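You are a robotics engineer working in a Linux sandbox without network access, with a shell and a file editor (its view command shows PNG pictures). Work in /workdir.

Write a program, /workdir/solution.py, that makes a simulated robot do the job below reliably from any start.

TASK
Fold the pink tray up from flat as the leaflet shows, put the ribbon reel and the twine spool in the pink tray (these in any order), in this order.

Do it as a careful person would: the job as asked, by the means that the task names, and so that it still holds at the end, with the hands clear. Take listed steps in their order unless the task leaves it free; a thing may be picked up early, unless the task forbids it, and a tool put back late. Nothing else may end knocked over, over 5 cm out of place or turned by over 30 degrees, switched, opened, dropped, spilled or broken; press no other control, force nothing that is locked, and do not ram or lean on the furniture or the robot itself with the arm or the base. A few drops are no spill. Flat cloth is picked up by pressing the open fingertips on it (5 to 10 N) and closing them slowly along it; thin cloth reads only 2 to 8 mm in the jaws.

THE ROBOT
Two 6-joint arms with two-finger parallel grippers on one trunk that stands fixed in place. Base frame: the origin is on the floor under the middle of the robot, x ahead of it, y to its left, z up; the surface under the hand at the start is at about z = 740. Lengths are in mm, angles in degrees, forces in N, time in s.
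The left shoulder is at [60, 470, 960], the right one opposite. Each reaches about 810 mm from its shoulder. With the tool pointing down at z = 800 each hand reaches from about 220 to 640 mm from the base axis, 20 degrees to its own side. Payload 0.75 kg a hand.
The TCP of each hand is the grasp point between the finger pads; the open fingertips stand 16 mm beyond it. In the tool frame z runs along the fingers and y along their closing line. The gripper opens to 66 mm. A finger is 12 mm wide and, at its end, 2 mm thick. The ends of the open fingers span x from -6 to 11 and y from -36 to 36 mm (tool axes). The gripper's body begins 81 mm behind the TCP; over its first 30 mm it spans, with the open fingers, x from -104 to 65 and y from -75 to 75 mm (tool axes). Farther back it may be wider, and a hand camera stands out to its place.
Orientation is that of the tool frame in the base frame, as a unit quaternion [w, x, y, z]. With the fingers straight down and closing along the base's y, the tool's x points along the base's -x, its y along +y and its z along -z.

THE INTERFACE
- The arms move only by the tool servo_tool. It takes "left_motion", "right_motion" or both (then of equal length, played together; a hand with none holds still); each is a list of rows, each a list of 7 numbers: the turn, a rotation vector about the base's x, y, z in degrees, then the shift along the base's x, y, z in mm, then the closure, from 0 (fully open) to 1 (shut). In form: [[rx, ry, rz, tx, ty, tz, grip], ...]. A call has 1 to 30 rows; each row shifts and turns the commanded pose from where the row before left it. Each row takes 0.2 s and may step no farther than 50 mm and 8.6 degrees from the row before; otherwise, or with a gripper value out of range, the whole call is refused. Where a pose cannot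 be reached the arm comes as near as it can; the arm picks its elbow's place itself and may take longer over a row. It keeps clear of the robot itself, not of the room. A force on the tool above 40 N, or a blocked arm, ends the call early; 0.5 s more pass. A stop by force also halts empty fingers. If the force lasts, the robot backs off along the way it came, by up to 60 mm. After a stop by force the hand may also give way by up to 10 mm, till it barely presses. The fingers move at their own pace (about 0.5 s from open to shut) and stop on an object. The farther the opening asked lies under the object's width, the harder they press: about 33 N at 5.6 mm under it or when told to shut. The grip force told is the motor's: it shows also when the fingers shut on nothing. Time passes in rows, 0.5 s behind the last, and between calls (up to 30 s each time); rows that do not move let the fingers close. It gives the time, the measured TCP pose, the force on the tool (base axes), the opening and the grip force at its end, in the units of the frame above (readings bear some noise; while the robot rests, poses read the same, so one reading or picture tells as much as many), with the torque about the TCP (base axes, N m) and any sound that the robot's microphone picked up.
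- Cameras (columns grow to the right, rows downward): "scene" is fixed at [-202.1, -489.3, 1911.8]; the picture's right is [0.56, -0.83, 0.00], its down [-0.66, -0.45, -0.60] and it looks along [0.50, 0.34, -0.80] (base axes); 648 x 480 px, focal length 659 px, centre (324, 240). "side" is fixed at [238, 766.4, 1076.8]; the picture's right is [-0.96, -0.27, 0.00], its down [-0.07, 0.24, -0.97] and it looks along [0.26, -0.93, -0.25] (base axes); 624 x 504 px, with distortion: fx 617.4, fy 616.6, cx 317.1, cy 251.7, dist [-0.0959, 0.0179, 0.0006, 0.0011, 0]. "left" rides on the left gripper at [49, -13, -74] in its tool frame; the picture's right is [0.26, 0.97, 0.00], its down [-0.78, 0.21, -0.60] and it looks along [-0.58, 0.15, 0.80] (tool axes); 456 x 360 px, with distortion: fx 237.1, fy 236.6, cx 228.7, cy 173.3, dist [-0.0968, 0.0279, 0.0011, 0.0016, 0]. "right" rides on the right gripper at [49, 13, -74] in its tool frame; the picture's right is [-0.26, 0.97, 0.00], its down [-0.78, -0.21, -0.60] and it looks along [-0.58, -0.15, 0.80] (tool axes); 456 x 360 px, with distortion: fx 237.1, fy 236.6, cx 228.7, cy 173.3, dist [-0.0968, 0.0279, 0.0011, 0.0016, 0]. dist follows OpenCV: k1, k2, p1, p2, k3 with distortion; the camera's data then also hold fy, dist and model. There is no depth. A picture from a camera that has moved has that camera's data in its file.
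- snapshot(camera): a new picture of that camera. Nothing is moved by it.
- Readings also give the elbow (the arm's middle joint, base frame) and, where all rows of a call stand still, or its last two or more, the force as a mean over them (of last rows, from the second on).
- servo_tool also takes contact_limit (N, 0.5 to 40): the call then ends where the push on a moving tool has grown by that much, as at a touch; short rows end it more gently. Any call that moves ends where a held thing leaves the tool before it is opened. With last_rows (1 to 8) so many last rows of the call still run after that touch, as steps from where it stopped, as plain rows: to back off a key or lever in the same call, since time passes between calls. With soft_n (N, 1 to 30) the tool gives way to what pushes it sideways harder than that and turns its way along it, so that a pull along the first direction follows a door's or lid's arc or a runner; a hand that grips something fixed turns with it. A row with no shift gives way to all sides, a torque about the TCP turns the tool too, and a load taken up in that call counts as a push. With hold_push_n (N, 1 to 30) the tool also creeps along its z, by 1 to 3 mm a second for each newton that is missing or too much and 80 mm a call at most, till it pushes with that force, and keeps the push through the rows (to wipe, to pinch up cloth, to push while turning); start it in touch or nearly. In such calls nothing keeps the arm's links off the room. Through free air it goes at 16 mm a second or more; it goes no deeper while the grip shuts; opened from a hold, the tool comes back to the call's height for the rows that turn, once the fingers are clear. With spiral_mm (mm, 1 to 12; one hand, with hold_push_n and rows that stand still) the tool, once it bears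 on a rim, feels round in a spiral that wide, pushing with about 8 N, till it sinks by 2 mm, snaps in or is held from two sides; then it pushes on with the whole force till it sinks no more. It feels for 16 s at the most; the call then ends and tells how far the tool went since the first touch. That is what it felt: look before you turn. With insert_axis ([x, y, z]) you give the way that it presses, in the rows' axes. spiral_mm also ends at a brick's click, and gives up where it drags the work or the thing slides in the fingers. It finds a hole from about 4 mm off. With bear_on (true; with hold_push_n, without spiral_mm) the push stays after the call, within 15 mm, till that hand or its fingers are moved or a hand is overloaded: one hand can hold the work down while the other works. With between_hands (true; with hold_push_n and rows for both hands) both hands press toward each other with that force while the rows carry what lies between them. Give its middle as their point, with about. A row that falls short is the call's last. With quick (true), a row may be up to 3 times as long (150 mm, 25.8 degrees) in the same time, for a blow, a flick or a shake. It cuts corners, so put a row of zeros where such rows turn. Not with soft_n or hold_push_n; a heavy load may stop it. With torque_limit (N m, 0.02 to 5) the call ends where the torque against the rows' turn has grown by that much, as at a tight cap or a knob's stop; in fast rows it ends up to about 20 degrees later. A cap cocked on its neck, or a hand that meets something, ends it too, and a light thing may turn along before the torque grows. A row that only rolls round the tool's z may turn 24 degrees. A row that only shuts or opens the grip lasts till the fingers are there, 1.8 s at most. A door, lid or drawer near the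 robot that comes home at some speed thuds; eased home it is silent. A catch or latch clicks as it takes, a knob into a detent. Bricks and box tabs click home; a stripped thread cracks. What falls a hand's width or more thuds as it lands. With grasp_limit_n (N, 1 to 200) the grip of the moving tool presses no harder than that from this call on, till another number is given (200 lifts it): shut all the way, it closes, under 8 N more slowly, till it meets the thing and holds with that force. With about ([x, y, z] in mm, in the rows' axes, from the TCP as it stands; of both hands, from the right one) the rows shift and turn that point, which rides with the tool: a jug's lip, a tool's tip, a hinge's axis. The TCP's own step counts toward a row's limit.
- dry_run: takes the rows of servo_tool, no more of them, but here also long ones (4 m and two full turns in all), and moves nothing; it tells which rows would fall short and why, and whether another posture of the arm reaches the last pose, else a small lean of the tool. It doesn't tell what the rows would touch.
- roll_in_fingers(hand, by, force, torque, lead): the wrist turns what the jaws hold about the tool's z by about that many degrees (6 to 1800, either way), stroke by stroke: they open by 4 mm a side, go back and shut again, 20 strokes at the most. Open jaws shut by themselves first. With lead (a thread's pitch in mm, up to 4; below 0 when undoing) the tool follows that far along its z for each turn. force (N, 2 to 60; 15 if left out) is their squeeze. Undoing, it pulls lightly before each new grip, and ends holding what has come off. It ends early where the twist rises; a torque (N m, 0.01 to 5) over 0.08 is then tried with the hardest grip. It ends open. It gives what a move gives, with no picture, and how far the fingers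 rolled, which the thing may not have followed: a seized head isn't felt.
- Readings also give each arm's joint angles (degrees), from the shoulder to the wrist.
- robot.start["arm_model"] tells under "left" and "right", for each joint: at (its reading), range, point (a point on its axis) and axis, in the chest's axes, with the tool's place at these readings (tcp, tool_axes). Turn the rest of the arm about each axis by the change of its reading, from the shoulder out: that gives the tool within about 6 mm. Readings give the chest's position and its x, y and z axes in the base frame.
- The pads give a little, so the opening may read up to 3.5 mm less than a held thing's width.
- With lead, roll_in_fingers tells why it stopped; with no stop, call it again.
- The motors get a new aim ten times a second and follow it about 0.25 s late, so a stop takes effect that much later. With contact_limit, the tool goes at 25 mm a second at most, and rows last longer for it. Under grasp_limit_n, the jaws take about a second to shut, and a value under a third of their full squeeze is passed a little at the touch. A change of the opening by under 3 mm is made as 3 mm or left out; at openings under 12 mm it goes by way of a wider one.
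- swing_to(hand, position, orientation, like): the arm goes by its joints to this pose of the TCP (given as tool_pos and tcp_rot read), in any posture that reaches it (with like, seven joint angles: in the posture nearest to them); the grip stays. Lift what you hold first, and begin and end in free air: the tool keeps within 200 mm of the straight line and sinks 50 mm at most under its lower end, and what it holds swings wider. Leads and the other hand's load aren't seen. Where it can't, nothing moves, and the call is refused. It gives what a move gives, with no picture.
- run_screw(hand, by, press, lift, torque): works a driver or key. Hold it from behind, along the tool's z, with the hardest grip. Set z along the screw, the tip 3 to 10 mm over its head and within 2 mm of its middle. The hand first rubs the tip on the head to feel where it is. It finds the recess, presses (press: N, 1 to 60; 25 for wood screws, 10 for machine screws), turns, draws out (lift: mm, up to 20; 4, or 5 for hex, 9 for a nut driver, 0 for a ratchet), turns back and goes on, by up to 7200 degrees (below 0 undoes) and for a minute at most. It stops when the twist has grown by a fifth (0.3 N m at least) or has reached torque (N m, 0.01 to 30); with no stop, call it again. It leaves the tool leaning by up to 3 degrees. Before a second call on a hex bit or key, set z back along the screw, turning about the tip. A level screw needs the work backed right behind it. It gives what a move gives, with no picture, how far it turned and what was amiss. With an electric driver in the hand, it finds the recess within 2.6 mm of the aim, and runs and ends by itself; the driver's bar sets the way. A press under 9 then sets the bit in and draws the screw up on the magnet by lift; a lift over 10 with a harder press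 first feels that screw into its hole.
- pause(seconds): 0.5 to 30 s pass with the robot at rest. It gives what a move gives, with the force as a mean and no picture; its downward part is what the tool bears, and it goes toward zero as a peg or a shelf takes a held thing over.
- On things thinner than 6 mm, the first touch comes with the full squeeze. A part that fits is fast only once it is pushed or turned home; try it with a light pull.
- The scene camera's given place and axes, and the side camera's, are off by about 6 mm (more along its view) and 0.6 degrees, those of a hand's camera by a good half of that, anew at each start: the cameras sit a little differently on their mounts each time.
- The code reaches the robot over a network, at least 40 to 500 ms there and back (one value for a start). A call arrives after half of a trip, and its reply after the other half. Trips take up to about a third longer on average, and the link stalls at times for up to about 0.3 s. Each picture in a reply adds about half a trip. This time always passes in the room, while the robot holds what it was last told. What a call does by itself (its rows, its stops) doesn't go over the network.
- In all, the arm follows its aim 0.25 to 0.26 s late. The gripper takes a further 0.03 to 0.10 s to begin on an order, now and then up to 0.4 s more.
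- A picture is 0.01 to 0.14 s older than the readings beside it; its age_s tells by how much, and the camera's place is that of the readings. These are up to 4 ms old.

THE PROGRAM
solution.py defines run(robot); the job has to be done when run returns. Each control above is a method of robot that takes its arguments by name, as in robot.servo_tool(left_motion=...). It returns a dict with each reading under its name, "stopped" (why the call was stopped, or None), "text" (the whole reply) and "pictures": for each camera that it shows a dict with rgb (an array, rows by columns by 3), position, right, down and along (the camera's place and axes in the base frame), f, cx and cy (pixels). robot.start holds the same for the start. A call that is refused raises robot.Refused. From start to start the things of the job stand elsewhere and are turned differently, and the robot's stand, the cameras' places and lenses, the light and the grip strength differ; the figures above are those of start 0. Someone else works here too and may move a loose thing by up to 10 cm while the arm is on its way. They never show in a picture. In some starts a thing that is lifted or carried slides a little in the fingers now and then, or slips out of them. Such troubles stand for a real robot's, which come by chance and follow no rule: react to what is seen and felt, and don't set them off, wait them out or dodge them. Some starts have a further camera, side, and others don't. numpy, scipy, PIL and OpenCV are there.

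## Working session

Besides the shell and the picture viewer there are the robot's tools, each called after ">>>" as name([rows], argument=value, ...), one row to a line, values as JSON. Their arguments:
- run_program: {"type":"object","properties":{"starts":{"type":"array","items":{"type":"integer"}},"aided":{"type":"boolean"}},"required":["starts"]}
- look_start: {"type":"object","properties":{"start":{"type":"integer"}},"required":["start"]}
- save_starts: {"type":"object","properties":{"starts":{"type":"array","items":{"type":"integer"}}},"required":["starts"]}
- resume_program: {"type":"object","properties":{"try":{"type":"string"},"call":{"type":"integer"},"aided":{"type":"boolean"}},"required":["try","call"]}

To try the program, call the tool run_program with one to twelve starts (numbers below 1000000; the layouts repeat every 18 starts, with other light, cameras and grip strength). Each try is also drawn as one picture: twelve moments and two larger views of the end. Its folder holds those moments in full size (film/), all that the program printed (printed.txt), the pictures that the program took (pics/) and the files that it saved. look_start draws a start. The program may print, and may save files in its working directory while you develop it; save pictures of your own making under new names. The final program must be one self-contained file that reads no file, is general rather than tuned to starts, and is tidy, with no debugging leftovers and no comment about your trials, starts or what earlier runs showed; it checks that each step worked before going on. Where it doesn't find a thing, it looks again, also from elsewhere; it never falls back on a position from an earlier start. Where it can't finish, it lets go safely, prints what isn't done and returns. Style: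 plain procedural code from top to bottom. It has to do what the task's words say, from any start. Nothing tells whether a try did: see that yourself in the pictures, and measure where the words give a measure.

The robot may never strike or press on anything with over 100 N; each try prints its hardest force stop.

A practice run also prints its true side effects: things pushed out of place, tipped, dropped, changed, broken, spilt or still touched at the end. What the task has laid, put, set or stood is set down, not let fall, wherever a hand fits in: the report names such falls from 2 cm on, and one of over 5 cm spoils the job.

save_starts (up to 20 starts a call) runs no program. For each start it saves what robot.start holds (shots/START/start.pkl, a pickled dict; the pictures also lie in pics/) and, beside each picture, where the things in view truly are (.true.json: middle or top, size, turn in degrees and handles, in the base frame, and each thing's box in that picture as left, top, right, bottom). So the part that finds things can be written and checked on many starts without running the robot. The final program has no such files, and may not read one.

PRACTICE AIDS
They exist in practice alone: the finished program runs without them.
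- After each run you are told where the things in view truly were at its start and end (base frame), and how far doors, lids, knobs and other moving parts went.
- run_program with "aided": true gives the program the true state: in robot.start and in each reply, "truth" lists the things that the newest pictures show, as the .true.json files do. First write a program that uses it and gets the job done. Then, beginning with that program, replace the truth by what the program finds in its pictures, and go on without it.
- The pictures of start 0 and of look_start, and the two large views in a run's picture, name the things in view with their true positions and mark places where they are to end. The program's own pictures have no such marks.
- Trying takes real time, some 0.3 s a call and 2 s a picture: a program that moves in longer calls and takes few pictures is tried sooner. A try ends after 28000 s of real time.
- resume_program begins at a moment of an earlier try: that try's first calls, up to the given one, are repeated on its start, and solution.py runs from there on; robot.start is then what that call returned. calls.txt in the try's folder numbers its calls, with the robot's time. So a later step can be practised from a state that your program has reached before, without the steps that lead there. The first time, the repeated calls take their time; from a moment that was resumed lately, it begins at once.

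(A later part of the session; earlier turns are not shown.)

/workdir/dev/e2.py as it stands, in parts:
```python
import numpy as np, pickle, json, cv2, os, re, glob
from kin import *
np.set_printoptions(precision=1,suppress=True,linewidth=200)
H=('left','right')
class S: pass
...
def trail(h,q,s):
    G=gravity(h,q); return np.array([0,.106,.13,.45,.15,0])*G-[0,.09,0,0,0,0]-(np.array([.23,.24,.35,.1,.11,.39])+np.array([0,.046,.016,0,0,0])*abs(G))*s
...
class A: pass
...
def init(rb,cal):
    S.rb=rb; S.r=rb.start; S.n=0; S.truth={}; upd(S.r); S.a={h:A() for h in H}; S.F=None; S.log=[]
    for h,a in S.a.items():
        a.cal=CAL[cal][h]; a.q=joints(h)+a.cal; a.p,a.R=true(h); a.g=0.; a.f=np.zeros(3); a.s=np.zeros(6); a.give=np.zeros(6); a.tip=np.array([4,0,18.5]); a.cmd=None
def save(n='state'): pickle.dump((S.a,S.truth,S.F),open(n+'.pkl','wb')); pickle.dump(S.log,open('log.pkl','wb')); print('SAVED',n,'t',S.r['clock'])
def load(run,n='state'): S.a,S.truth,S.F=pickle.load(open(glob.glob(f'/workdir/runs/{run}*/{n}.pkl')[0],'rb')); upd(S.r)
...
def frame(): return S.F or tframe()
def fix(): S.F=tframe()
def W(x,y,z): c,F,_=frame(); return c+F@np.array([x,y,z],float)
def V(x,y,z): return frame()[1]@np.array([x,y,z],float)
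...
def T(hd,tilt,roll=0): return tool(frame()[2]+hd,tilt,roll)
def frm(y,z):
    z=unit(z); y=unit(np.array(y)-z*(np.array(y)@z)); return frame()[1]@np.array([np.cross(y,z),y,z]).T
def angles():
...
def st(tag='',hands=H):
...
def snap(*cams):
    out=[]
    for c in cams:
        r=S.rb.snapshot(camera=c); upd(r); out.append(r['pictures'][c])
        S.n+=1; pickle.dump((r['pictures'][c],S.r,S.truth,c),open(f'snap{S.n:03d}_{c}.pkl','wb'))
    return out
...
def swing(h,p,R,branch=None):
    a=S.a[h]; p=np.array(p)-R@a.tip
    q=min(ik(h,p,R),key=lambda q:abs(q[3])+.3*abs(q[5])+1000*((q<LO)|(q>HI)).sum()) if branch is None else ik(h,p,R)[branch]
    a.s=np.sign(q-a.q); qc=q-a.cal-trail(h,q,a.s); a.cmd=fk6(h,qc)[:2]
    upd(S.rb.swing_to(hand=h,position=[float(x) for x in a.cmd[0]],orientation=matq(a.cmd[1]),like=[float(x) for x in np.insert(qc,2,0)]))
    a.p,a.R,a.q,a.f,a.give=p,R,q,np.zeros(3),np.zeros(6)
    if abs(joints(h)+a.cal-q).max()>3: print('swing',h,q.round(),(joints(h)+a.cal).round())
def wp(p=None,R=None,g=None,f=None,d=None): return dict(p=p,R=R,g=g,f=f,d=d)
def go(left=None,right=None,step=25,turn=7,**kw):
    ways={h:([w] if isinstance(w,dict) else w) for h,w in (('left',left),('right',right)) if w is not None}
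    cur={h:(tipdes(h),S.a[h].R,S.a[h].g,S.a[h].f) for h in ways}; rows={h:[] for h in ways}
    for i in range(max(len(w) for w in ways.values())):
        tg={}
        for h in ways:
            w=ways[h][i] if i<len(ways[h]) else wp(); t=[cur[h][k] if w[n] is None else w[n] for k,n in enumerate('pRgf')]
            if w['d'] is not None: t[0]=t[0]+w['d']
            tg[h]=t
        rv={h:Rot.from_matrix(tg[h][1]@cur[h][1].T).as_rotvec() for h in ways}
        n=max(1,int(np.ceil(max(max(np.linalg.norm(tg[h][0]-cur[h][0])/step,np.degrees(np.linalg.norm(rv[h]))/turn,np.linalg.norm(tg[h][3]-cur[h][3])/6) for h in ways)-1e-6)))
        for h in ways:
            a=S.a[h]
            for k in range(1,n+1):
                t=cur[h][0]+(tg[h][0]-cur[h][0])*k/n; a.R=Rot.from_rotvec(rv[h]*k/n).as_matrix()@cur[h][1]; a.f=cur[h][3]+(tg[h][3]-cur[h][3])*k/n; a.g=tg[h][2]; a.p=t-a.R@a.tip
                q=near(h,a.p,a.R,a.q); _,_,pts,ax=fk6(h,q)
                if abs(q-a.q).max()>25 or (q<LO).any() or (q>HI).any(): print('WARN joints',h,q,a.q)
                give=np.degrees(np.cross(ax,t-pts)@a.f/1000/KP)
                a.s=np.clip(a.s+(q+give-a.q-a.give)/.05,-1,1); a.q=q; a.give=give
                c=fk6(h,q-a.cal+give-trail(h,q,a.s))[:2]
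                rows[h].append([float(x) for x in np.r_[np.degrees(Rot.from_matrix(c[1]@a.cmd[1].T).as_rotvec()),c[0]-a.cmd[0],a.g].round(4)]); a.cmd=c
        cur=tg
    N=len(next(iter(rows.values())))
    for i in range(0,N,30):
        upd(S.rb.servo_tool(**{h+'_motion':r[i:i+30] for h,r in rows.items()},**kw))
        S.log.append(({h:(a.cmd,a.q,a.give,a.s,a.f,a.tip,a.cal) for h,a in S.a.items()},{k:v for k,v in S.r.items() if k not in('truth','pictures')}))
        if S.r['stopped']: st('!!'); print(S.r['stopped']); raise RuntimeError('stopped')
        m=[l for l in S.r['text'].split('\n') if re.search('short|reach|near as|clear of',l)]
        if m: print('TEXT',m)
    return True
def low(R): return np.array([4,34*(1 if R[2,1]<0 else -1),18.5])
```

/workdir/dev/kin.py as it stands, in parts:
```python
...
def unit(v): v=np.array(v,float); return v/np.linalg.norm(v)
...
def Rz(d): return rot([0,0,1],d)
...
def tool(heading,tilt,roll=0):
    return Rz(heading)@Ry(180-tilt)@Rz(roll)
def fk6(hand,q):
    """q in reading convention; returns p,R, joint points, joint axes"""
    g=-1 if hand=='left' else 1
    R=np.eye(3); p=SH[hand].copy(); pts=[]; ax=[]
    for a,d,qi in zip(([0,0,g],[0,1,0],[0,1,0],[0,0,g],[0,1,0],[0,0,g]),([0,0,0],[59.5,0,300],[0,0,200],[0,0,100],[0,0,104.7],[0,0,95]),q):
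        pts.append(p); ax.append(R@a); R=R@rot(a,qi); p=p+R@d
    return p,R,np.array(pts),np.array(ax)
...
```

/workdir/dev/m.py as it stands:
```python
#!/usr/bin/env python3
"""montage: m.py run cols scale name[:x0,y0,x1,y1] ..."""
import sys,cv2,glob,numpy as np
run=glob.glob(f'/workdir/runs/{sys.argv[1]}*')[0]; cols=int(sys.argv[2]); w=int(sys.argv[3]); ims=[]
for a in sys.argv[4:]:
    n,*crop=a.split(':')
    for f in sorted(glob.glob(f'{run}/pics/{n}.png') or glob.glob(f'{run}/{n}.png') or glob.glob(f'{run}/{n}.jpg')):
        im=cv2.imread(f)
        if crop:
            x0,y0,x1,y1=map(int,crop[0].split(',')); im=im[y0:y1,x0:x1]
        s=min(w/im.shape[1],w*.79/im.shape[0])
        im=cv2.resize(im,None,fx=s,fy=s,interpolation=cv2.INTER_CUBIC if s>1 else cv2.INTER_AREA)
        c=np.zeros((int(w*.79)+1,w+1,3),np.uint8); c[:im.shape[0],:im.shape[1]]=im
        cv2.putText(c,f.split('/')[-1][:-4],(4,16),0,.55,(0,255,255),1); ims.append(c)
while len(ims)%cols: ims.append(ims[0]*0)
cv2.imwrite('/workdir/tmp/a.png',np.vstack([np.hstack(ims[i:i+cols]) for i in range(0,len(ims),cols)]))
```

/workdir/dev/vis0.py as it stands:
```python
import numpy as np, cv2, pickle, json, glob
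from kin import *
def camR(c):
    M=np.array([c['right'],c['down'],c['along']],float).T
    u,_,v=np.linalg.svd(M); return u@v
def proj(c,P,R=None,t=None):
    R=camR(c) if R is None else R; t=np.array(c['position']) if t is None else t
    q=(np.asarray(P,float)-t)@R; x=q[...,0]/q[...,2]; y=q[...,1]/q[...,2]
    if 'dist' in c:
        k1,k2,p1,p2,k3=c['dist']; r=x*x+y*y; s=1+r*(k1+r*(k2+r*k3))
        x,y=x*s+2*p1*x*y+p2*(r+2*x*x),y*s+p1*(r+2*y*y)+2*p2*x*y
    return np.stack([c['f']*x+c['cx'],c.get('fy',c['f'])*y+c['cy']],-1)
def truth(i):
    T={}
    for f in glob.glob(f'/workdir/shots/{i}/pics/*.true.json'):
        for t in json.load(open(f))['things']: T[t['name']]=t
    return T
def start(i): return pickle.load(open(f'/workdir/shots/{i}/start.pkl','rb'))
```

View /workdir/tmp/a.png

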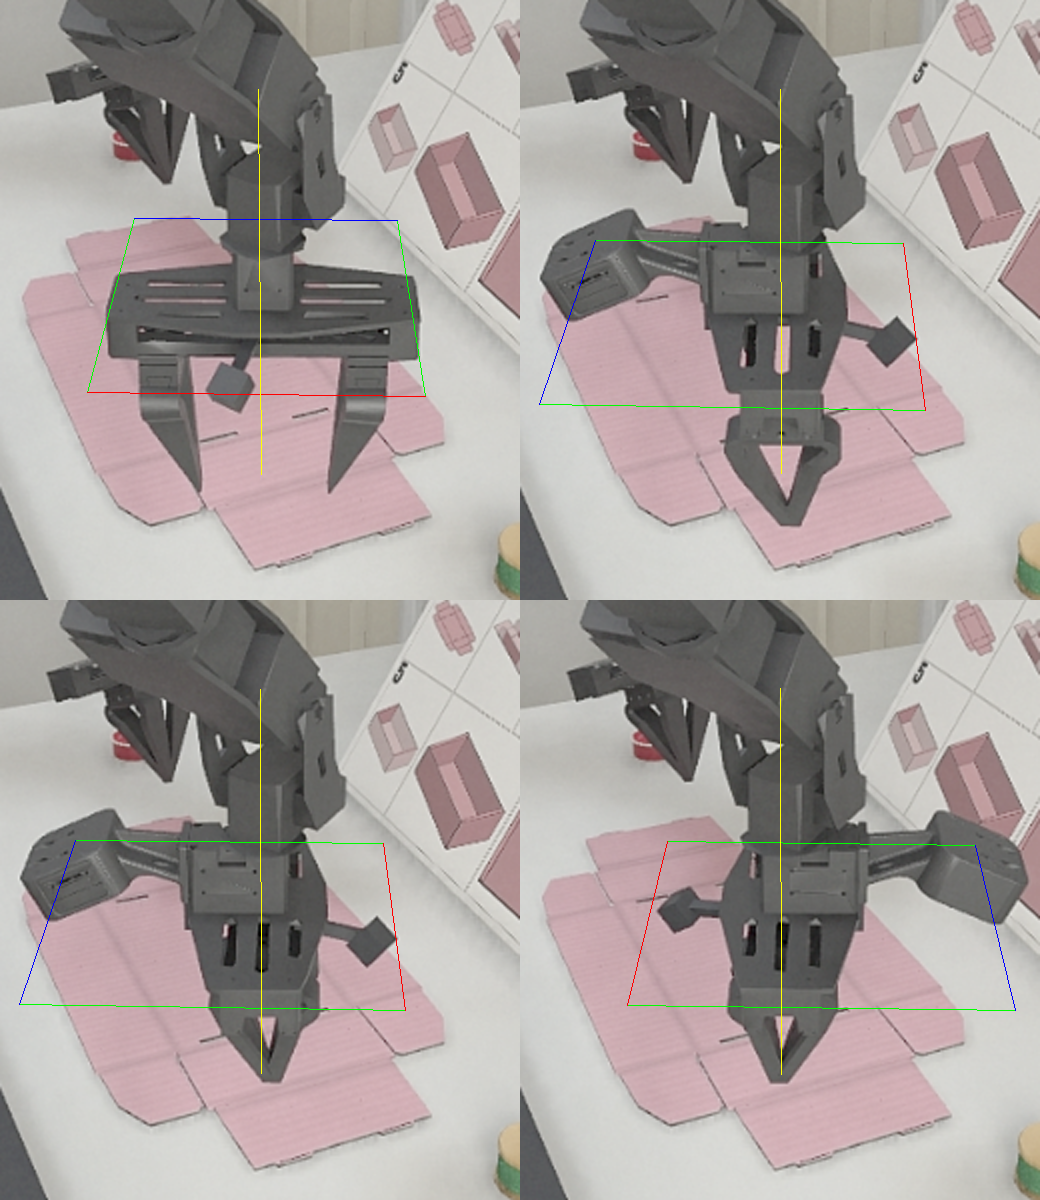

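```bash
cd /workdir; cat > dev/body.py <<'E'
import numpy as np
from scipy.spatial import cKDTree
def box(x,y,z,s=7):
    g=[np.linspace(a,b,max(2,int(abs(b-a)/s)+1)) for a,b in (x,y,z)]
    return np.stack(np.meshgrid(*g),-1).reshape(-1,3)
def body(h,g):
    P=[box((-25,25),(-75,75),(-110,-81)),box((-38,18),(-18,18),(-150,-95)),box((-22,22),(-22,22),(-230,-150)),box((-115,-60),(-22,22),(-130,-78)),box((-60,-30),(-15,15),(-145,-120)),box((44,66),np.array([-11,11])+(-14 if h=='left' else 14),(-93,-71))]
    for z in np.arange(18.5,-81,-6):
        k=min((18.5-z)/53,1)
        for s in (1,-1): P.append(box((-1-21*k,9+15*k),(s*33*(1-g),s*(33*(1-g)+2+18*k)),(z,z)))
    return np.vstack(P)
def gap(A,B):
    P=[p+body(h,g)@R.T for h,(p,R,g) in (('left',A),('right',B))]
    d,i=cKDTree(P[0]).query(P[1],distance_upper_bound=40); j=d.argmin()
    return d[j],(body('left',A[2])[min(i[j],len(P[0])-1)],body('right',B[2])[j])
E
python3 - <<'E'
s=open('/workdir/dev/e2.py').read()
s=s.replace("from kin import *","from kin import *\nimport body")
s=s.replace("        cur=tg\n","        cur=tg\n        d,w=body.gap(*[(S.a[h].p,S.a[h].R,S.a[h].g) for h in H])\n        if d<worst[0]: worst=(d,w)\n    if worst[0]<12: print('CLOSE',worst)\n")
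s=s.replace("rows={h:[] for h in ways}\n","rows={h:[] for h in ways}; worst=(99,0)\n")
open('/workdir/dev/e2.py','w').write(s)
E
cat > dev/fold.py <<'E'
from e2 import *
SG={'left':1,'right':-1}; OT={'left':'right','right':'left'}
Z3=np.zeros(3)
def sind(a): return np.sin(np.radians(a))
def cosd(a): return np.cos(np.radians(a))
def tand(a): return np.tan(np.radians(a))
def settip(h,t): S.a[h].tip=np.array(t,float)
def hold(k,x,y,P=19,tilt=30,roll=0):
    R=T(-SG[k]*90,tilt,roll); settip(k,[4+5*cosd(roll),0,18.5])
    swing(k,W(x,y,110),R); go(**{k:[wp(g=1.),wp(W(x,y,12))]})
    go(**{k:[wp(W(x,y,3)),wp(f=V(0,0,-P))]},step=5)
def unhold(k):
    go(**{k:[wp(f=Z3),wp(d=V(0,0,110)),wp(d=V(0,SG[k]*120,0))]})
def wall(s,h,lean=20,tilt=10,N=10,P=19,K=7,top=165):
    k=OT[h]; g=SG[h]; key='f' if s>0 else 'n'; fix()
    hold(k,-s*30,-g*15,P)
    def Rt(t): return frm([g,0,0],[-s*tand(t),-g*tand(lean),-1])
    def pt(a,y,r,o=0): return W(s*(66.4+r*cosd(a)+o*sind(a)),y,1.5+r*sind(a)-o*cosd(a))
    def frc(a,n,t): return V(-s*(n*cosd(a)+t*sind(a)),0,-n*sind(a)+t*cosd(a))
    def both(ws): go(**{h:ws,k:[wp() if w['f'] is None else wp(f=V(0,0,-P)-w['f']*[1,1,0]) for w in ws]},step=6)
    R=Rt(tilt); settip(h,low(R)+[5,0,0]); y=0
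    swing(h,W(s*132,y,70),R); go(**{h:[wp(g=0.),wp(W(s*132,y,8))]})
    both([wp(W(s*131,y,4)),wp(W(s*131,y,0)),wp(f=V(0,0,-5)),wp(),wp(W(s*128,y,0),f=V(-s*N/3,0,-5)),wp(W(s*125,y,0),f=V(-s*N*2/3,0,-5)),wp(f=V(-s*N,0,-5))]); st('in')
    both([wp(f=V(-s*N,0,-5*(1-i/3))) for i in (1,2,3)]+[wp(pt(a,y,58.5,1.5),f=frc(a,N,K*min(a,.44*a+7.3)/58)) for a in np.arange(1.5,20,1.5)]); st('20',[h])
    both([wp(pt(a,y,58.5,1.5),f=frc(a,N,K*(.44*a+7.3)/58)) for a in np.arange(22,47,2)]); st('46')
    both([wp(pt(46,y,72),f=Z3),wp(pt(25,y,72))]); st('free',[h]); a0=angles()[key]
    y=g*45; ws=[]
    for a in np.arange(a0-3,top+.1,3):
        t=np.interp(a,[40,130],[tilt,30]); tq=K*(.44*a+7.3)*np.clip((a-a0)/25,0,1)
        p=pt(a,y,58.5,1.5)+12*V(-s*sind(t),0,-cosd(t)) if a<90-t else pt(a,y,46.5,1.5)
        ws.append((a,wp(p,Rt(t),f=frc(a,np.interp(a,[a0,a0+5,40,70],[0,4,4,0]),tq/np.interp(a,[70,90],[58,46.5])))))
    go(**{h:[wp(ws[0][1]['p']+V(s*12,0,0))]})
    for lo,hi in ((0,60),(60,92),(92,130),(130,150),(150,180)):
        w=[x for x in ws if lo<=x[0]<hi]; both([x[1] for x in w]); st(f'fold{w[-1][0]:.0f}',[h])
    snap('side')
    a1=angles()[key]; rest=.56*a1-7.3
    both([wp(pt(a,y,46.5,1.5),f=frc(a,0,K*max(a-rest,0)/46.5)) for a in np.arange(top-6,rest-20,-6)]); st('back')
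    go(**{h:[wp(d=V(s*10,0,70)),wp(d=V(0,g*130,0))]}); unhold(k); st('done',[])
def drag(goal,u=130):
    fix(); c,F,yaw=frame()
    for h in H: settip(h,[9,0,18.5]); swing(h,W(0,SG[h]*u,110),T(-SG[h]*80,20))
    go(**{h:[wp(g=1.),wp(W(0,SG[h]*u,12))] for h in H})
    go(**{h:[wp(W(0,SG[h]*u,3)),wp(f=V(0,0,-3))] for h in H},step=5)
    ways={h:[] for h in H}; d=unit(goal-c)*1.5
    for k in np.linspace(0,1,7)[1:]:
        for h in H:
            r=Rz(-yaw*k); ways[h].append(wp(c+(goal-c)*k+r@F@[0,SG[h]*u,3],r@S.a[h].R,f=V(0,0,-3)+d))
    go(**ways,step=10); st('dragged')
    go(**{h:[wp(f=np.zeros(3)),wp(d=V(0,0,110))] for h in H}); fix()
E
cat > solution.py <<'E'
import sys; sys.path.insert(0,'/workdir/dev')
from fold import *
def run(robot):
    init(robot,9); load('019','a'); fix()
    go(right=wp(d=V(0,-100,30)))
    wall(1,'right'); save('a')
    wall(-1,'right',tilt=6)
    snap('side')
    save()
E
```

```text
(no output)
```

>>> resume_program(try="019_start9", call=6, aided=true)

```text
start 9: the program crashed; ended at 51 s after 16 calls; force stops 1, the hardest at 44 N; side effects: ct box is still touched; picture: runs/029_start9/film.png
truly, at the start (base frame, mm): pink tray middle [352.0, 71.0, 741.0], turned -97.0 degrees; ribbon reel middle [463.0, 372.0, 750.0], turned -128.0 degrees; pink tray inside top [356.0, 70.0, 743.0], turned -97.0 degrees; twine spool middle [458.0, -329.0, 755.0], turned 75.0 degrees; pink tray right inner wall middle [326.0, -129.0, 741.0], turned to 0.0 degrees (shut 90.0, open 0.0); pink tray right wall top middle [330.0, -97.0, 741.0], turned to 0.0 degrees (shut 90.0, open 0.0); pink tray right outer wall middle [334.0, -65.0, 741.0], turned to 0.0 degrees (shut 90.0, open 0.0); pink tray right back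 ear middle [428.0, -75.0, 741.0], turned to 0.0 degrees (shut 90.0, open 0.0); pink tray right front ear middle [241.0, -50.0, 741.0], turned to 0.0 degrees (shut 90.0, open 0.0); pink tray left outer wall middle [370.0, 207.0, 741.0], turned to 0.0 degrees (shut 90.0, open 0.0); pink tray left front ear middle [276.0, 217.0, 741.0], turned to 0.0 degrees (shut 90.0, open 0.0); pink tray front wall middle [257.0, 83.0, 741.0], turned to 0.0 degrees (shut 90.0, open 0.0); pink tray back wall middle [447.0, 59.0, 741.0], turned to 0.0 degrees (shut 90.0, open 0.0); pink tray left wall top middle [374.0, 239.0, 741.0], turned to 0.0 degrees (shut 90.0, open 0.0); pink tray left inner wall middle [378.0, 271.0, 741.0], turned to 0.0 degrees (shut 90.0, open 0.0); pink tray left back ear middle [463.0, 192.0, 741.0], turned to 0.0 degrees (shut 90.0, open 0.0)
truly, at the end (base frame, mm): pink tray middle [370.0, -25.0, 741.0], turned -101.0 degrees; ribbon reel middle [463.0, 372.0, 750.0], turned -128.0 degrees; pink tray inside top [374.0, -26.0, 743.0], turned -101.0 degrees; twine spool middle [458.0, -329.0, 755.0], turned 75.0 degrees; pink tray back wall middle [464.0, -43.0, 742.0], turned to 0.0 degrees (shut 90.0, open 0.0); pink tray front wall middle [277.0, -7.0, 742.0], turned to 0.0 degrees (shut 90.0, open 0.0); pink tray right outer wall middle [344.0, -160.0, 742.0], turned to 0.1 degrees (shut 90.0, open 0.0); pink tray right back ear middle [437.0, -175.0, 742.0], turned to 0.0 degrees (shut 90.0, open 0.0); pink tray left outer wall middle [397.0, 110.0, 742.0], turned to 0.2 degrees (shut 90.0, open 0.0); pink tray right wall top middle [338.0, -192.0, 742.0], turned to 0.0 degrees (shut 90.0, open 0.0); pink tray left front ear middle [304.0, 125.0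, 742.0], turned to 0.1 degrees (shut 90.0, open 0.0); pink tray left wall top middle [403.0, 142.0, 742.0], turned to 0.1 degrees (shut 90.0, open 0.0); pink tray left back ear middle [489.0, 90.0, 742.0], turned to 0.0 degrees (shut 90.0, open 0.0); pink tray right front ear middle [252.0, -139.0, 742.0], turned to 0.0 degrees (shut 90.0, open 0.0); pink tray right inner wall middle [332.0, -223.0, 742.0], turned to 0.0 degrees (shut 90.0, open 0.0); pink tray left inner wall middle [409.0, 173.0, 742.0], turned to 0.0 degrees (shut 90.0, open 0.0)
truly, parts that move: pink tray right inner wall turns from 90 (shut) to 0 (open) degrees: 0 at the start, 0 to 0 on the way, 0 at the end; pink tray right wall top turns from 90 (shut) to 0 (open) degrees: 0 at the start, 0 to 0.1 on the way, 0 at the end; pink tray right outer wall turns from 90 (shut) to 0 (open) degrees: 0 at the start, 0 to 0.1 on the way, 0.1 at the end; pink tray right back ear turns from 90 (shut) to 0 (open) degrees: 0 at the start, 0 to 0 on the way, 0 at the end; pink tray right front ear turns from 90 (shut) to 0 (open) degrees: 0 at the start, 0 to 0 on the way, 0 at the end; pink tray left outer wall turns from 90 (shut) to 0 (open) degrees: 0 at the start, 0 to 0.2 on the way, 0.2 at the end; pink tray left front ear turns from 90 (shut) to 0 (open) degrees: 0 at the start, 0 to 0.1 on the way, 0.1 at the end; pink tray front wall turns from 90 (shut) to 0 (open) degrees: 0 at the start, 0 to 0 on the way, 0 at the end
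 e[3.1 -1.7 2.9] F[9 -3 10]
TEXT ['right hand out of reach, approached as far as the arm can: row 1 (row 1: the arm would meet the other arm; short by 26.0 mm and 3.0 degrees)']
20 t28 @386,-23,741 y-93 |r [127 -2 2] e[5.3 -1.9 -17.8] F[14 2 8]
46 t32 @382,-23,741 y-94 |l [-30 16 2] e[0.1 0.6 -0.9] F[-9 1 18] |r [123 -6 3] e[15.3 -5.6 -39.8] F[16 4 3]
TEXT ['right hand out of reach, approached as far as the arm can: row 8 (row 8: joint 2 at its end (1 is at the shoulder); short by 7.0 mm and 0.0 degrees)']
free t34 @380,-23,741 y-95 f=1 |r [131 -0 3] e[-0.3 -0.1 -29 ] F[-17 -17 19] g63.6
fold58 t41 @376,-23,741 y-97 f=1 |r [114 -56 3] e[18.2 -10.6 -35.6] F[12 3 -3]
fold91 t44 @371,-25,741 y-101 |r [54 -38 6] e[-13.2 7.3 -41.9] F[1 -2 7]
CLOSE (np.float64(7.314759616052194), (array([-115.,   22.,  -78.]), array([-22. ,  53. , -47.5])))
fold127 t47 @371,-25,741 y-101 |r [46 -38 6] e[6.7 6.8 -33.9] F[8 2 14]
CLOSE (np.float64(8.306542748005468), (array([-115.,   22.,  -78.]), array([-22. ,  53. , -53.5])))
fold148 t50 @370,-25,741 y-101 |r [41 -42 5] e[13.7 3.2 -22.6] F[15 6 29] g64.8
!! t51 @370,-25,741 y-101 |l [-31 18 2] e[-0.7 2.7 -0.5] F[-1 3 4] |r [42 -42 5] e[19.3 2.9 -11.4] F[1 2 4] STOP stopped in row 5 (right hand): the force on the tool passed its limit 
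stopped in row 5 (right hand): the force on the tool passed its limit at 44 N (the readings are from after the stop); the commanded pose is now the measured one
Traceback (most recent call last):
  File "solution.py", line 6, in run
    wall(1,'right'); save('a')
    ~~~~^^^^^^^^^^^
  File "/workdir/dev/fold.py", line 34, in wall
    w=[x for x in ws if lo<=x[0]<hi]; both([x[1] for x in w]); st(f'fold{w[-1][0]:.0f}',[h])
                                      ~~~~^^^^^^^^^^^^^^^^^^^
  File "/workdir/dev/fold.py", line 20, in both
    def both(ws): go(**{h:ws,k:[wp() if w['f'] is None else wp(f=V(0,0,-P)-w['f']*[1,1,0]) for w in ws]},step=6)
                  ~~^^^^^^^^^^^^^^^^^^^^^^^^^^^^^^^^^^^^^^^^^^^^^^^^^^^^^^^^^^^^^^^^^^^^^^^^^^^^^^^^^^^^^^^^^^^^
  File "/workdir/dev/e2.py", line 105, in go
    if S.r['stopped']: st('!!'); print(S.r['stopped']); raise RuntimeError('stopped')
                                                        ^^^^^^^^^^^^^^^^^^^^^^^^^^^^^
RuntimeError: stopped
```

```bash
cd /workdir; head -8 runs/029_start9/printed.txt; python3 - <<'E'
import pickle,sys
sys.path.insert(0,'dev')
s=pickle.load(open('shots/9/start.pkl','rb')); print(s['arm_model']['right']['range'])
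for i in (0,3,12): print(pickle.load(open(f'shots/{i}/start.pkl','rb'))['arm_model']['left']['range'])
E
python3 dev/m.py 029 3 456 'film/*0[3-8]*'; ls runs/029_start9/film
```

```text
in t27 @386,-23,741 y-93 |l [-31 14 2] e[-1.4 -0.6 -1.1] F[-11 -1 14] |r [128 -2 3] e[3.1 -1.7 2.9] F[9 -3 10]
TEXT ['right hand out of reach, approached as far as the arm can: row 1 (row 1: the arm would meet the other arm; short by 26.0 mm and 3.0 degrees)']
20 t28 @386,-23,741 y-93 |r [127 -2 2] e[5.3 -1.9 -17.8] F[14 2 8]
46 t32 @382,-23,741 y-94 |l [-30 16 2] e[0.1 0.6 -0.9] F[-9 1 18] |r [123 -6 3] e[15.3 -5.6 -39.8] F[16 4 3]
TEXT ['right hand out of reach, approached as far as the arm can: row 8 (row 8: joint 2 at its end (1 is at the shoulder); short by 7.0 mm and 0.0 degrees)']
free t34 @380,-23,741 y-95 f=1 |r [131 -0 3] e[-0.3 -0.1 -29 ] F[-17 -17 19] g63.6
fold58 t41 @376,-23,741 y-97 f=1 |r [114 -56 3] e[18.2 -10.6 -35.6] F[12 3 -3]
fold91 t44 @371,-25,741 y-101 |r [54 -38 6] e[-13.2 7.3 -41.9] F[1 -2 7]
[[-175.0, 175.0], [-104.0, 70.0], [0.0, 0.0], [2.0, 178.0], [-175.0, 175.0], [-105.0, 126.0], [-175.0, 175.0]]
[[-175.0, 175.0], [-104.0, 70.0], [0.0, 0.0], [2.0, 178.0], [-175.0, 175.0], [-105.0, 126.0], [-175.0, 175.0]]
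[[-175.0, 175.0], [-104.0, 70.0], [0.0, 0.0], [2.0, 178.0], [-175.0, 175.0], [-105.0, 126.0], [-175.0, 175.0]]
[[-175.0, 175.0], [-104.0, 70.0], [0.0, 0.0], [2.0, 178.0], [-175.0, 175.0], [-105.0, 126.0], [-175.0, 175.0]]
00_12s.png
01_18s.png
02_18s.png
03_25s.png
04_25s.png
05_32s.png
06_32s.png
07_41s.png
08_41s.png
09_47s.png
10_47s.png
11_51s.png
```

```bash
cd /workdir; cat > solution.py <<'E'
import sys; sys.path.insert(0,'/workdir/dev')
from fold import *
def run(robot):
    init(robot,9); load('019','a'); fix()
    for h in H: settip(h,[0,0,0])
    swing('right',[340,-260,860],tool(90,20)); swing('left',[340,10,840],tool(-90,25))
    go(left=[wp(g=1.)]*3,right=[wp(g=0.)]*3)
    A=(*S.a['left'].cmd,1.); p0,R0=S.a['right'].cmd
    first=True
    for dx,dz,roll,tilt in ((0,0,0,20),(60,0,0,20),(100,0,0,20),(130,0,0,20),(-60,0,0,20),(-100,0,0,20),(0,50,0,20),(0,-40,0,20),(0,0,90,20),(0,0,-90,20),(60,0,-90,20),(0,0,170,20),(60,0,170,20),(0,0,0,40)):
        R=tool(90,tilt,roll); p=p0+[dx,0,dz]
        rows=[[*np.degrees(Rot.from_matrix(R@R0.T).as_rotvec()),dx,0,dz,0],[0,0,0,0,100,0,0]]+[[0,0,0,0,8,0,0]]*28
        r=robot.dry_run(right_motion=[[float(x) for x in w] for w in rows])
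        if first: print(r['text'][:700],list(r)); first=False
        m=re.search(r'row (\d+): ([^;]*);',r['text'])
        if m:
            n=int(m.group(1)); q=p+[0,100+8*(n-2),0]; print(dx,dz,roll,tilt,'row',n,m.group(2),'dy',round(A[0][1]-q[1]),'gap',body.gap(A,(q,R,0.)))
        else: print(dx,dz,roll,tilt,r['text'][:100])
E
python3 - <<'E'
import sys; sys.path.insert(0,'/workdir/dev')
from vis0 import *
for i in range(18):
    T=truth(i); g=lambda n:(np.round(T[n]['centre'][:2]).astype(int).tolist() if n in T else None)
    lf=T.get('card tray leaflet'); print(i,g('pink tray'),round((T['pink tray']['yaw']+180)%180-90),g('ribbon reel'),g('twine spool'),g('card tray leaflet'),lf and round(lf['yaw']))
E
```

```text
0 [458, -121] -17 [494, 240] [503, -481] None None
1 [480, -112] -7 [473, 233] [505, -408] None None
2 [357, 17] -24 [393, 383] [383, -289] None None
3 [402, -27] 21 [446, 265] [444, -412] None None
4 [318, -91] 22 [405, 260] [386, -366] None None
5 [410, -66] -35 [476, 237] [511, -417] None None
6 [375, -11] -25 [388, 372] [420, -331] None None
7 [421, -36] -23 [538, 351] [472, -345] None None
8 [429, -105] 30 [548, 305] [587, -405] None None
9 [352, 71] -7 [463, 372] [458, -329] None None
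10 [371, -73] -5 [426, 382] [479, -343] None None
11 [477, -116] -13 [484, 250] [469, -401] None None
12 [377, -37] 2 [474, 338] [550, -386] [703, -66] -104
13 [335, 66] -6 [416, 378] [423, -276] None None
14 [319, -85] 16 [376, 326] [388, -372] None None
15 [458, 30] -6 [488, 401] [502, -284] None None
16 [433, -200] 26 [430, 251] [428, -477] None None
17 [384, -17] 19 [462, 222] [535, -433] None None
```

>>> resume_program(try="019_start9", call=6)

```text
start 9: the program ran to its end; ended at 21 s after 17 calls; force stops 0; side effects: none; picture: runs/030_start9/film.png
truly, at the start (base frame, mm): pink tray middle [352.0, 71.0, 741.0], turned -97.0 degrees; ribbon reel middle [463.0, 372.0, 750.0], turned -128.0 degrees; pink tray inside top [356.0, 70.0, 743.0], turned -97.0 degrees; twine spool middle [458.0, -329.0, 755.0], turned 75.0 degrees; pink tray right inner wall middle [326.0, -129.0, 741.0], turned to 0.0 degrees (shut 90.0, open 0.0); pink tray right wall top middle [330.0, -97.0, 741.0], turned to 0.0 degrees (shut 90.0, open 0.0); pink tray right outer wall middle [334.0, -65.0, 741.0], turned to 0.0 degrees (shut 90.0, open 0.0); pink tray right back ear middle [428.0, -75.0, 741.0], turned to 0.0 degrees (shut 90.0, open 0.0); pink tray right front ear middle [241.0, -50.0, 741.0], turned to 0.0 degrees (shut 90.0, open 0.0); pink tray left outer wall middle [370.0, 207.0, 741.0], turned to 0.0 degrees (shut 90.0, open 0.0); pink tray left front ear middle [276.0, 217.0, 741.0], turned to 0.0 degrees (shut 90.0, open 0.0); pink tray front wall middle [257.0, 83.0, 741.0], turned to 0.0 degrees (shut 90.0, open 0.0); pink tray back wall middle [447.0, 59.0, 741.0], turned to 0.0 degrees (shut 90.0, open 0.0); pink tray left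 wall top middle [374.0, 239.0, 741.0], turned to 0.0 degrees (shut 90.0, open 0.0); pink tray left inner wall middle [378.0, 271.0, 741.0], turned to 0.0 degrees (shut 90.0, open 0.0); pink tray left back ear middle [463.0, 192.0, 741.0], turned to 0.0 degrees (shut 90.0, open 0.0)
truly, at the end (base frame, mm): pink tray middle [386.0, -24.0, 742.0], turned -93.0 degrees; ribbon reel middle [463.0, 372.0, 750.0], turned -128.0 degrees; pink tray inside top [390.0, -24.0, 743.0], turned -93.0 degrees; twine spool middle [458.0, -329.0, 755.0], turned 75.0 degrees; pink tray front wall middle [291.0, -19.0, 742.0], turned to 0.0 degrees (shut 90.0, open 0.0); pink tray right inner wall middle [377.0, -225.0, 742.0], turned to 0.0 degrees (shut 90.0, open 0.0); pink tray right wall top middle [378.0, -193.0, 742.0], turned to 0.1 degrees (shut 90.0, open 0.0); pink tray left front ear middle [298.0, 115.0, 742.0], turned to 0.0 degrees (shut 90.0, open 0.0); pink tray left outer wall middle [392.0, 114.0, 741.0], turned to -0.0 degrees (shut 90.0, open 0.0); pink tray right outer wall middle [380.0, -161.0, 741.0], turned to -0.0 degrees (shut 90.0, open 0.0); pink tray right front ear middle [286.0, -154.0, 742.0], turned to 0.0 degrees (shut 90.0, open 0.0); pink tray back wall middle [482.0, -28.0, 742.0], turned to 0.0 degrees (shut 90.0, open 0.0); pink tray left wall top middle [394.0, 146.0, 742.0], turned to 0.1 degrees (shut 90.0, open 0.0); pink tray right back ear middle [474.0, -162.0, 742.0], turned to 0.0 degrees (shut 90.0, open 0.0); pink tray left back ear middle [486.0, 107.0, 742.0], turned to 0.0 degrees (shut 90.0, open 0.0); pink tray left inner wall middle [395.0, 178.0, 742.0], turned to 0.0 degrees (shut 90.0, open 0.0)
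truly, parts that move: pink tray right inner wall turns from 90 (shut) to 0 (open) degrees: 0 at the start, 0 to 0 on the way, 0 at the end; pink tray right wall top turns from 90 (shut) to 0 (open) degrees: 0 at the start, 0 to 0.1 on the way, 0.1 at the end; pink tray right outer wall turns from 90 (shut) to 0 (open) degrees: 0 at the start, 0 to 0 on the way, -0 at the end; pink tray right back ear turns from 90 (shut) to 0 (open) degrees: 0 at the start, 0 to 0 on the way, 0 at the end; pink tray right front ear turns from 90 (shut) to 0 (open) degrees: 0 at the start, 0 to 0 on the way, 0 at the end; pink tray left outer wall turns from 90 (shut) to 0 (open) degrees: 0 at the start, 0 to 0 on the way, -0 at the end; pink tray left front ear turns from 90 (shut) to 0 (open) degrees: 0 at the start, 0 to 0 on the way, 0 at the end; pink tray front wall turns from 90 (shut) to 0 (open) degrees: 0 at the start, 0 to 0 on the way, 0 at the end
right hand would fall short: row 18, 19, 20, 21, 22, 23, 24, 25, 26, 27, 28, 29, 30 (row 18: the arm would meet the other arm; short by 4.0 mm and 0.0 degrees; no clear posture reaches the last pose from here; it does with the tool turned by [21.0, -20.0, -7.0] degrees about the base axes) ['stopped', 'text', 'right hand would fall short', 'pictures']
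0 0 0 20 row 18 the arm would meet the other arm dy 41 gap (np.float64(0.4527163435299633), (array([ -99.3,  -22. , -100.3]), array([ -38. ,    3.6, -118.6])))
60 0 0 20 row 21 the arm would meet the other arm dy 17 gap (np.float64(1.3150250387772533), (array([-107.1,   22. , -107.7]), array([ -17. ,   18. , -134.3])))
100 0 0 20 every row is in reach
130 0 0 20 row 27 joint 2 at its end (1 is at the shoulder) dy -31 gap (np.float64(1.8254586289770043), (array([-25. ,  75. , -95.5]), array([-22. ,  43. , -77.5])))
-60 0 0 20 every row is in reach
-100 0 0 20 every row is in reach
0 50 0 20 row 22 the arm would meet the other arm dy 9 gap (np.float64(0.6277892628635876), (array([ -91.4,   -7.3, -130. ]), array([-17.9, -10.7, -95.5])))
0 -40 0 20 row 19 the arm would meet the other arm dy 33 gap (np.float64(0.35794030280158323), (array([ -3.6, -10.7, -95.5]), array([-107.1,    0. ,  -85.4])))
0 0 90 20 row 18 the arm would meet the other arm dy 41 gap (np.float64(0.7015209008825144), (array([-12.9, -12.2, -11.5]), array([ 3.3, 33. ,  6.5])))
0 0 -90 20 row 18 the arm would meet the other arm dy 41 gap (np.float64(1.365128011909512), (array([ -83.6,    0. , -107.7]), array([  17.9,  -53.6, -110. ])))
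60 0 -90 20 row 21 the arm would meet the other arm dy 17 gap (np.float64(1.5907192224193136), (array([-75.7, -14.7, -78. ]), array([-60. , -14.7, -92.9])))
0 0 170 20 row 18 the arm would meet the other arm dy 41 gap (np.float64(1.015335883129775), (array([-60. ,   0. , -85.4]), array([ 51.3,  25. , -78.3])))
60 0 170 20 row 21 the arm would meet the other arm dy 17 gap (np.float64(0.6871602210752944), (array([-75.7,  22. , -85.4]), array([ 25. , -17.9, -95.5])))
0 0 0 40 row 25 the arm would meet the other arm dy -15 gap (np.float64(0.6384204504857173), (array([-107.1,   -7.3,  -85.4]), array([ -17. ,  -10.8, -134.3])))
```

```bash
cd /workdir; python3 - <<'E'
s=open('/workdir/dev/fold.py').read()
s=s.replace("hold(k,-s*30,-g*15,P)","y=max(-90,-85-frame()[0][1]); hold(k,-s*30,y+42,P,25,180)")
s=s.replace("settip(h,low(R)+[5,0,0]); y=0","settip(h,low(R)+[5,0,0]); y+=12")
s=s.replace("y=g*45; ws=[]","y-=12; ws=[]")
open('/workdir/dev/fold.py','w').write(s)
s=open('/workdir/dev/e2.py').read()
s=s.replace("if m: print('TEXT',m)","if m: print('TEXT',m); st('!!'); raise RuntimeError('short')")
s=s.replace("c=fk6(h,q-a.cal+give-trail(h,q,a.s))[:2]\n","qc=q-a.cal+give-trail(h,q,a.s); c=fk6(h,qc)[:2]; S.q2=max(getattr(S,'q2',0),qc[1])\n")
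s=s.replace("print('SAVED',n,'t',S.r['clock'])","print('SAVED',n,'t',S.r['clock'],'q2max',round(S.q2)); S.q2=0")
open('/workdir/dev/e2.py','w').write(s)
E
cat > solution.py <<'E'
import sys; sys.path.insert(0,'/workdir/dev')
from fold import *
def run(robot):
    init(robot,9); load('019','a'); fix()
    go(right=wp(d=V(0,-100,30)))
    wall(1,'right',tilt=8); save('a')
    wall(-1,'right',tilt=8)
    snap('side')
    save()
E
```

```text
(no output)
```

>>> resume_program(try="019_start9", call=6, aided=true)

```text
start 9: the program crashed; ended at 74 s after 25 calls; force stops 0; side effects: ct box is still touched; picture: runs/031_start9/film.png
truly, at the start (base frame, mm): pink tray middle [352.0, 71.0, 741.0], turned -97.0 degrees; ribbon reel middle [463.0, 372.0, 750.0], turned -128.0 degrees; pink tray inside top [356.0, 70.0, 743.0], turned -97.0 degrees; twine spool middle [458.0, -329.0, 755.0], turned 75.0 degrees; pink tray right inner wall middle [326.0, -129.0, 741.0], turned to 0.0 degrees (shut 90.0, open 0.0); pink tray right wall top middle [330.0, -97.0, 741.0], turned to 0.0 degrees (shut 90.0, open 0.0); pink tray right outer wall middle [334.0, -65.0, 741.0], turned to 0.0 degrees (shut 90.0, open 0.0); pink tray right back ear middle [428.0, -75.0, 741.0], turned to 0.0 degrees (shut 90.0, open 0.0); pink tray right front ear middle [241.0, -50.0, 741.0], turned to 0.0 degrees (shut 90.0, open 0.0); pink tray left outer wall middle [370.0, 207.0, 741.0], turned to 0.0 degrees (shut 90.0, open 0.0); pink tray left front ear middle [276.0, 217.0, 741.0], turned to 0.0 degrees (shut 90.0, open 0.0); pink tray front wall middle [257.0, 83.0, 741.0], turned to 0.0 degrees (shut 90.0, open 0.0); pink tray back wall middle [447.0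, 59.0, 741.0], turned to 0.0 degrees (shut 90.0, open 0.0); pink tray left wall top middle [374.0, 239.0, 741.0], turned to 0.0 degrees (shut 90.0, open 0.0); pink tray left inner wall middle [378.0, 271.0, 741.0], turned to 0.0 degrees (shut 90.0, open 0.0); pink tray left back ear middle [463.0, 192.0, 741.0], turned to 0.0 degrees (shut 90.0, open 0.0)
truly, at the end (base frame, mm): pink tray middle [379.0, -25.0, 741.0], turned -97.0 degrees; ribbon reel middle [463.0, 372.0, 750.0], turned -128.0 degrees; pink tray inside top [383.0, -26.0, 743.0], turned -97.0 degrees; twine spool middle [458.0, -329.0, 755.0], turned 75.0 degrees; pink tray back wall middle [446.0, -34.0, 771.0], turned to 86.9 degrees (shut 90.0, open 0.0); pink tray front wall middle [284.0, -13.0, 742.0], turned to 0.0 degrees (shut 90.0, open 0.0); pink tray right front ear middle [268.0, -147.0, 742.0], turned to 0.0 degrees (shut 90.0, open 0.0); pink tray right outer wall middle [362.0, -162.0, 742.0], turned to 0.0 degrees (shut 90.0, open 0.0); pink tray right back ear middle [447.0, -164.0, 768.0], turned to -35.0 degrees (shut 90.0, open 0.0); pink tray left back ear middle [480.0, 92.0, 768.0], turned to -35.0 degrees (shut 90.0, open 0.0); pink tray left outer wall middle [396.0, 111.0, 742.0], turned to 0.0 degrees (shut 90.0, open 0.0); pink tray right wall top middle [357.0, -194.0, 742.0], turned to 0.0 degrees (shut 90.0, open 0.0); pink tray left wall top middle [400.0, 143.0, 742.0], turned to 0.1 degrees (shut 90.0, open 0.0); pink tray left front ear middle [302.0, 120.0, 742.0], turned to 0.1 degrees (shut 90.0, open 0.0); pink tray right inner wall middle [353.0, -225.0, 742.0], turned to -0.0 degrees (shut 90.0, open 0.0); pink tray left inner wall middle [404.0, 175.0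, 742.0], turned to 0.0 degrees (shut 90.0, open 0.0)
truly, parts that move: pink tray right inner wall turns from 90 (shut) to 0 (open) degrees: 0 at the start, 0 to 0 on the way, -0 at the end; pink tray right wall top turns from 90 (shut) to 0 (open) degrees: 0 at the start, 0 to 0.1 on the way, 0 at the end; pink tray right outer wall turns from 90 (shut) to 0 (open) degrees: 0 at the start, 0 to 0 on the way, 0 at the end; pink tray right back ear turns from 90 (shut) to 0 (open) degrees: 0 at the start, -50.8 to 0 on the way, -35 at the end; pink tray right front ear turns from 90 (shut) to 0 (open) degrees: 0 at the start, 0 to 0 on the way, 0 at the end; pink tray left outer wall turns from 90 (shut) to 0 (open) degrees: 0 at the start, 0 to 0.1 on the way, 0 at the end; pink tray left front ear turns from 90 (shut) to 0 (open) degrees: 0 at the start, 0 to 0.1 on the way, 0.1 at the end; pink tray front wall turns from 90 (shut) to 0 (open) degrees: 0 at the start, 0 to 0 on the way, 0 at the end
in t28 @386,-23,741 y-93 |l [-30 -19 3] e[0.3 0 -0.3] F[-11 -2 15] |r [128 -51 3] e[2.8 -1.8 2.6] F[16 3 11]
20 t32 @382,-24,742 y-95 f=11 |r [120 -55 13] e[-2 -6 -6.5] F[19 6 -7]
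46 t36 @380,-24,741 y-96 f=9 |l [-28 -18 3] e[2.2 0.8 -0.2] F[-7 -1 15] |r [99 -54 32] e[-9.2 -5 -10.3] F[7 3 -2]
free t38 @380,-24,741 y-96 f=9 |r [131 -48 32] e[-0.7 1.4 0.4] F[-10 -7 2]
fold57 t44 @379,-25,741 y-97 f=47 |r [96 -62 36] e[-0.3 -1.3 -2.4] F[7 4 -7]
fold90 t47 @379,-25,741 y-97 f=83 |r [65 -59 50] e[-2.9 1.8 2.3] F[0 -5 4]
fold129 t51 @379,-25,741 y-97 eLf=-2 eRf=-2 f=136 |r [26 -55 35] e[-11.9 5.6 -3.3] F[-2 -4 7]
fold147 t53 @379,-25,741 y-97 eLf=-18 eRf=-18 f=144 |r [22 -55 30] e[-5.9 5.7 2.2] F[8 6 17]
fold162 t54 @379,-25,741 y-97 eLf=-44 eRf=-44 f=152 |r [19 -55 25] e[-3.1 5.6 7.5] F[3 3 23] g64.5
back t59 @379,-25,741 y-97 eLf=-35 eRf=-35 f=87 |l [-28 -17 3] e[2.5 2.3 -0.5] F[-3 6 26] |r [88 -60 42] e[-0.5 1 0.1] F[-12 -9 2]
done t65 @379,-25,741 y-97 eLf=-35 eRf=-35 f=87
SAVED a t 65.2 q2max 59
TEXT ["right hand out of reach, approached as far as the arm can: row 4 (row 4: the arm would meet the robot's body; short by 17.0 mm and 0.0 degrees)"]
!! t74 @379,-25,741 y-97 eLf=-35 eRf=-35 f=87 |l [29 -17 3] e[-1 1.1 0.1] F[1 -0 29] |r [-131 -49 23] e[0.7 -1.3 15 ] F[-0 -1 3]
Traceback (most recent call last):
  File "solution.py", line 7, in run
    wall(-1,'right',tilt=8)
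    ~~~~^^^^^^^^^^^^^^^^^^^
  File "/workdir/dev/fold.py", line 22, in wall
    swing(h,W(s*132,y,70),R); go(**{h:[wp(g=0.),wp(W(s*132,y,8))]})
                              ~~^^^^^^^^^^^^^^^^^^^^^^^^^^^^^^^^^^^
  File "/workdir/dev/e2.py", line 107, in go
    if m: print('TEXT',m); st('!!'); raise RuntimeError('short')
                                     ^^^^^^^^^^^^^^^^^^^^^^^^^^^
RuntimeError: short
```

```bash
cd /workdir; python3 - <<'E'
s=open('/workdir/dev/e2.py').read()
s=s.replace("a.s=np.clip(a.s+(q+give-a.q-a.give)/.05,-1,1)","a.s=np.clip((q-a.q)/.06,-1,1)")
open('/workdir/dev/e2.py','w').write(s)
s=open('/workdir/dev/fold.py').read()
s=s.replace("lean=20,tilt=10,N=10,P=19,K=7,top=165","lean=0,tilt=10,N=7,P=19,K=4.5,top=152")
s=s.replace("def Rt(t): return frm([g,0,0],[-s*tand(t),-g*tand(lean),-1])","def Rt(t,l=20): return frm([g,0,0],[-s*tand(t),-g*tand(l),-1])")
s=s.replace("R=Rt(tilt); settip(h,low(R)+[5,0,0]); y+=12","R=Rt(tilt,lean); settip(h,low(R)+[5*(lean>3),0,0]); y+=0")
s=s.replace("y-=12; ws=[]","ws=[]; settip(h,low(R))")
s=s.replace("wp(W(s*128,y,0),f=V(-s*N/3,0,-5)),wp(W(s*125,y,0),f=V(-s*N*2/3,0,-5)),wp(f=V(-s*N,0,-5))]); st('in')","wp(W(s*128,y,0),f=V(-s*2,0,-5)),wp(W(s*125,y,0),f=V(-s*4,0,-5)),wp(W(s*124,y,0)),wp(f=V(-s*N,0,-5)),wp()]); st('in')")
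s=s.replace("wp(p,Rt(t),f=","wp(p,Rt(t,np.interp(a,[30,90],[lean,20])),f=")
s=s.replace("st('20',[h])","st('20')")
open('/workdir/dev/fold.py','w').write(s)
E
cat > solution.py <<'E'
import sys; sys.path.insert(0,'/workdir/dev')
from fold import *
def run(robot):
    init(robot,9); load('019','a'); fix()
    go(right=wp(d=V(0,-100,30)))
    wall(1,'right',tilt=8,lean=8); save('a')
    wall(-1,'right',tilt=1,lean=0)
    snap('side')
    save()
E
```

```text
(no output)
```

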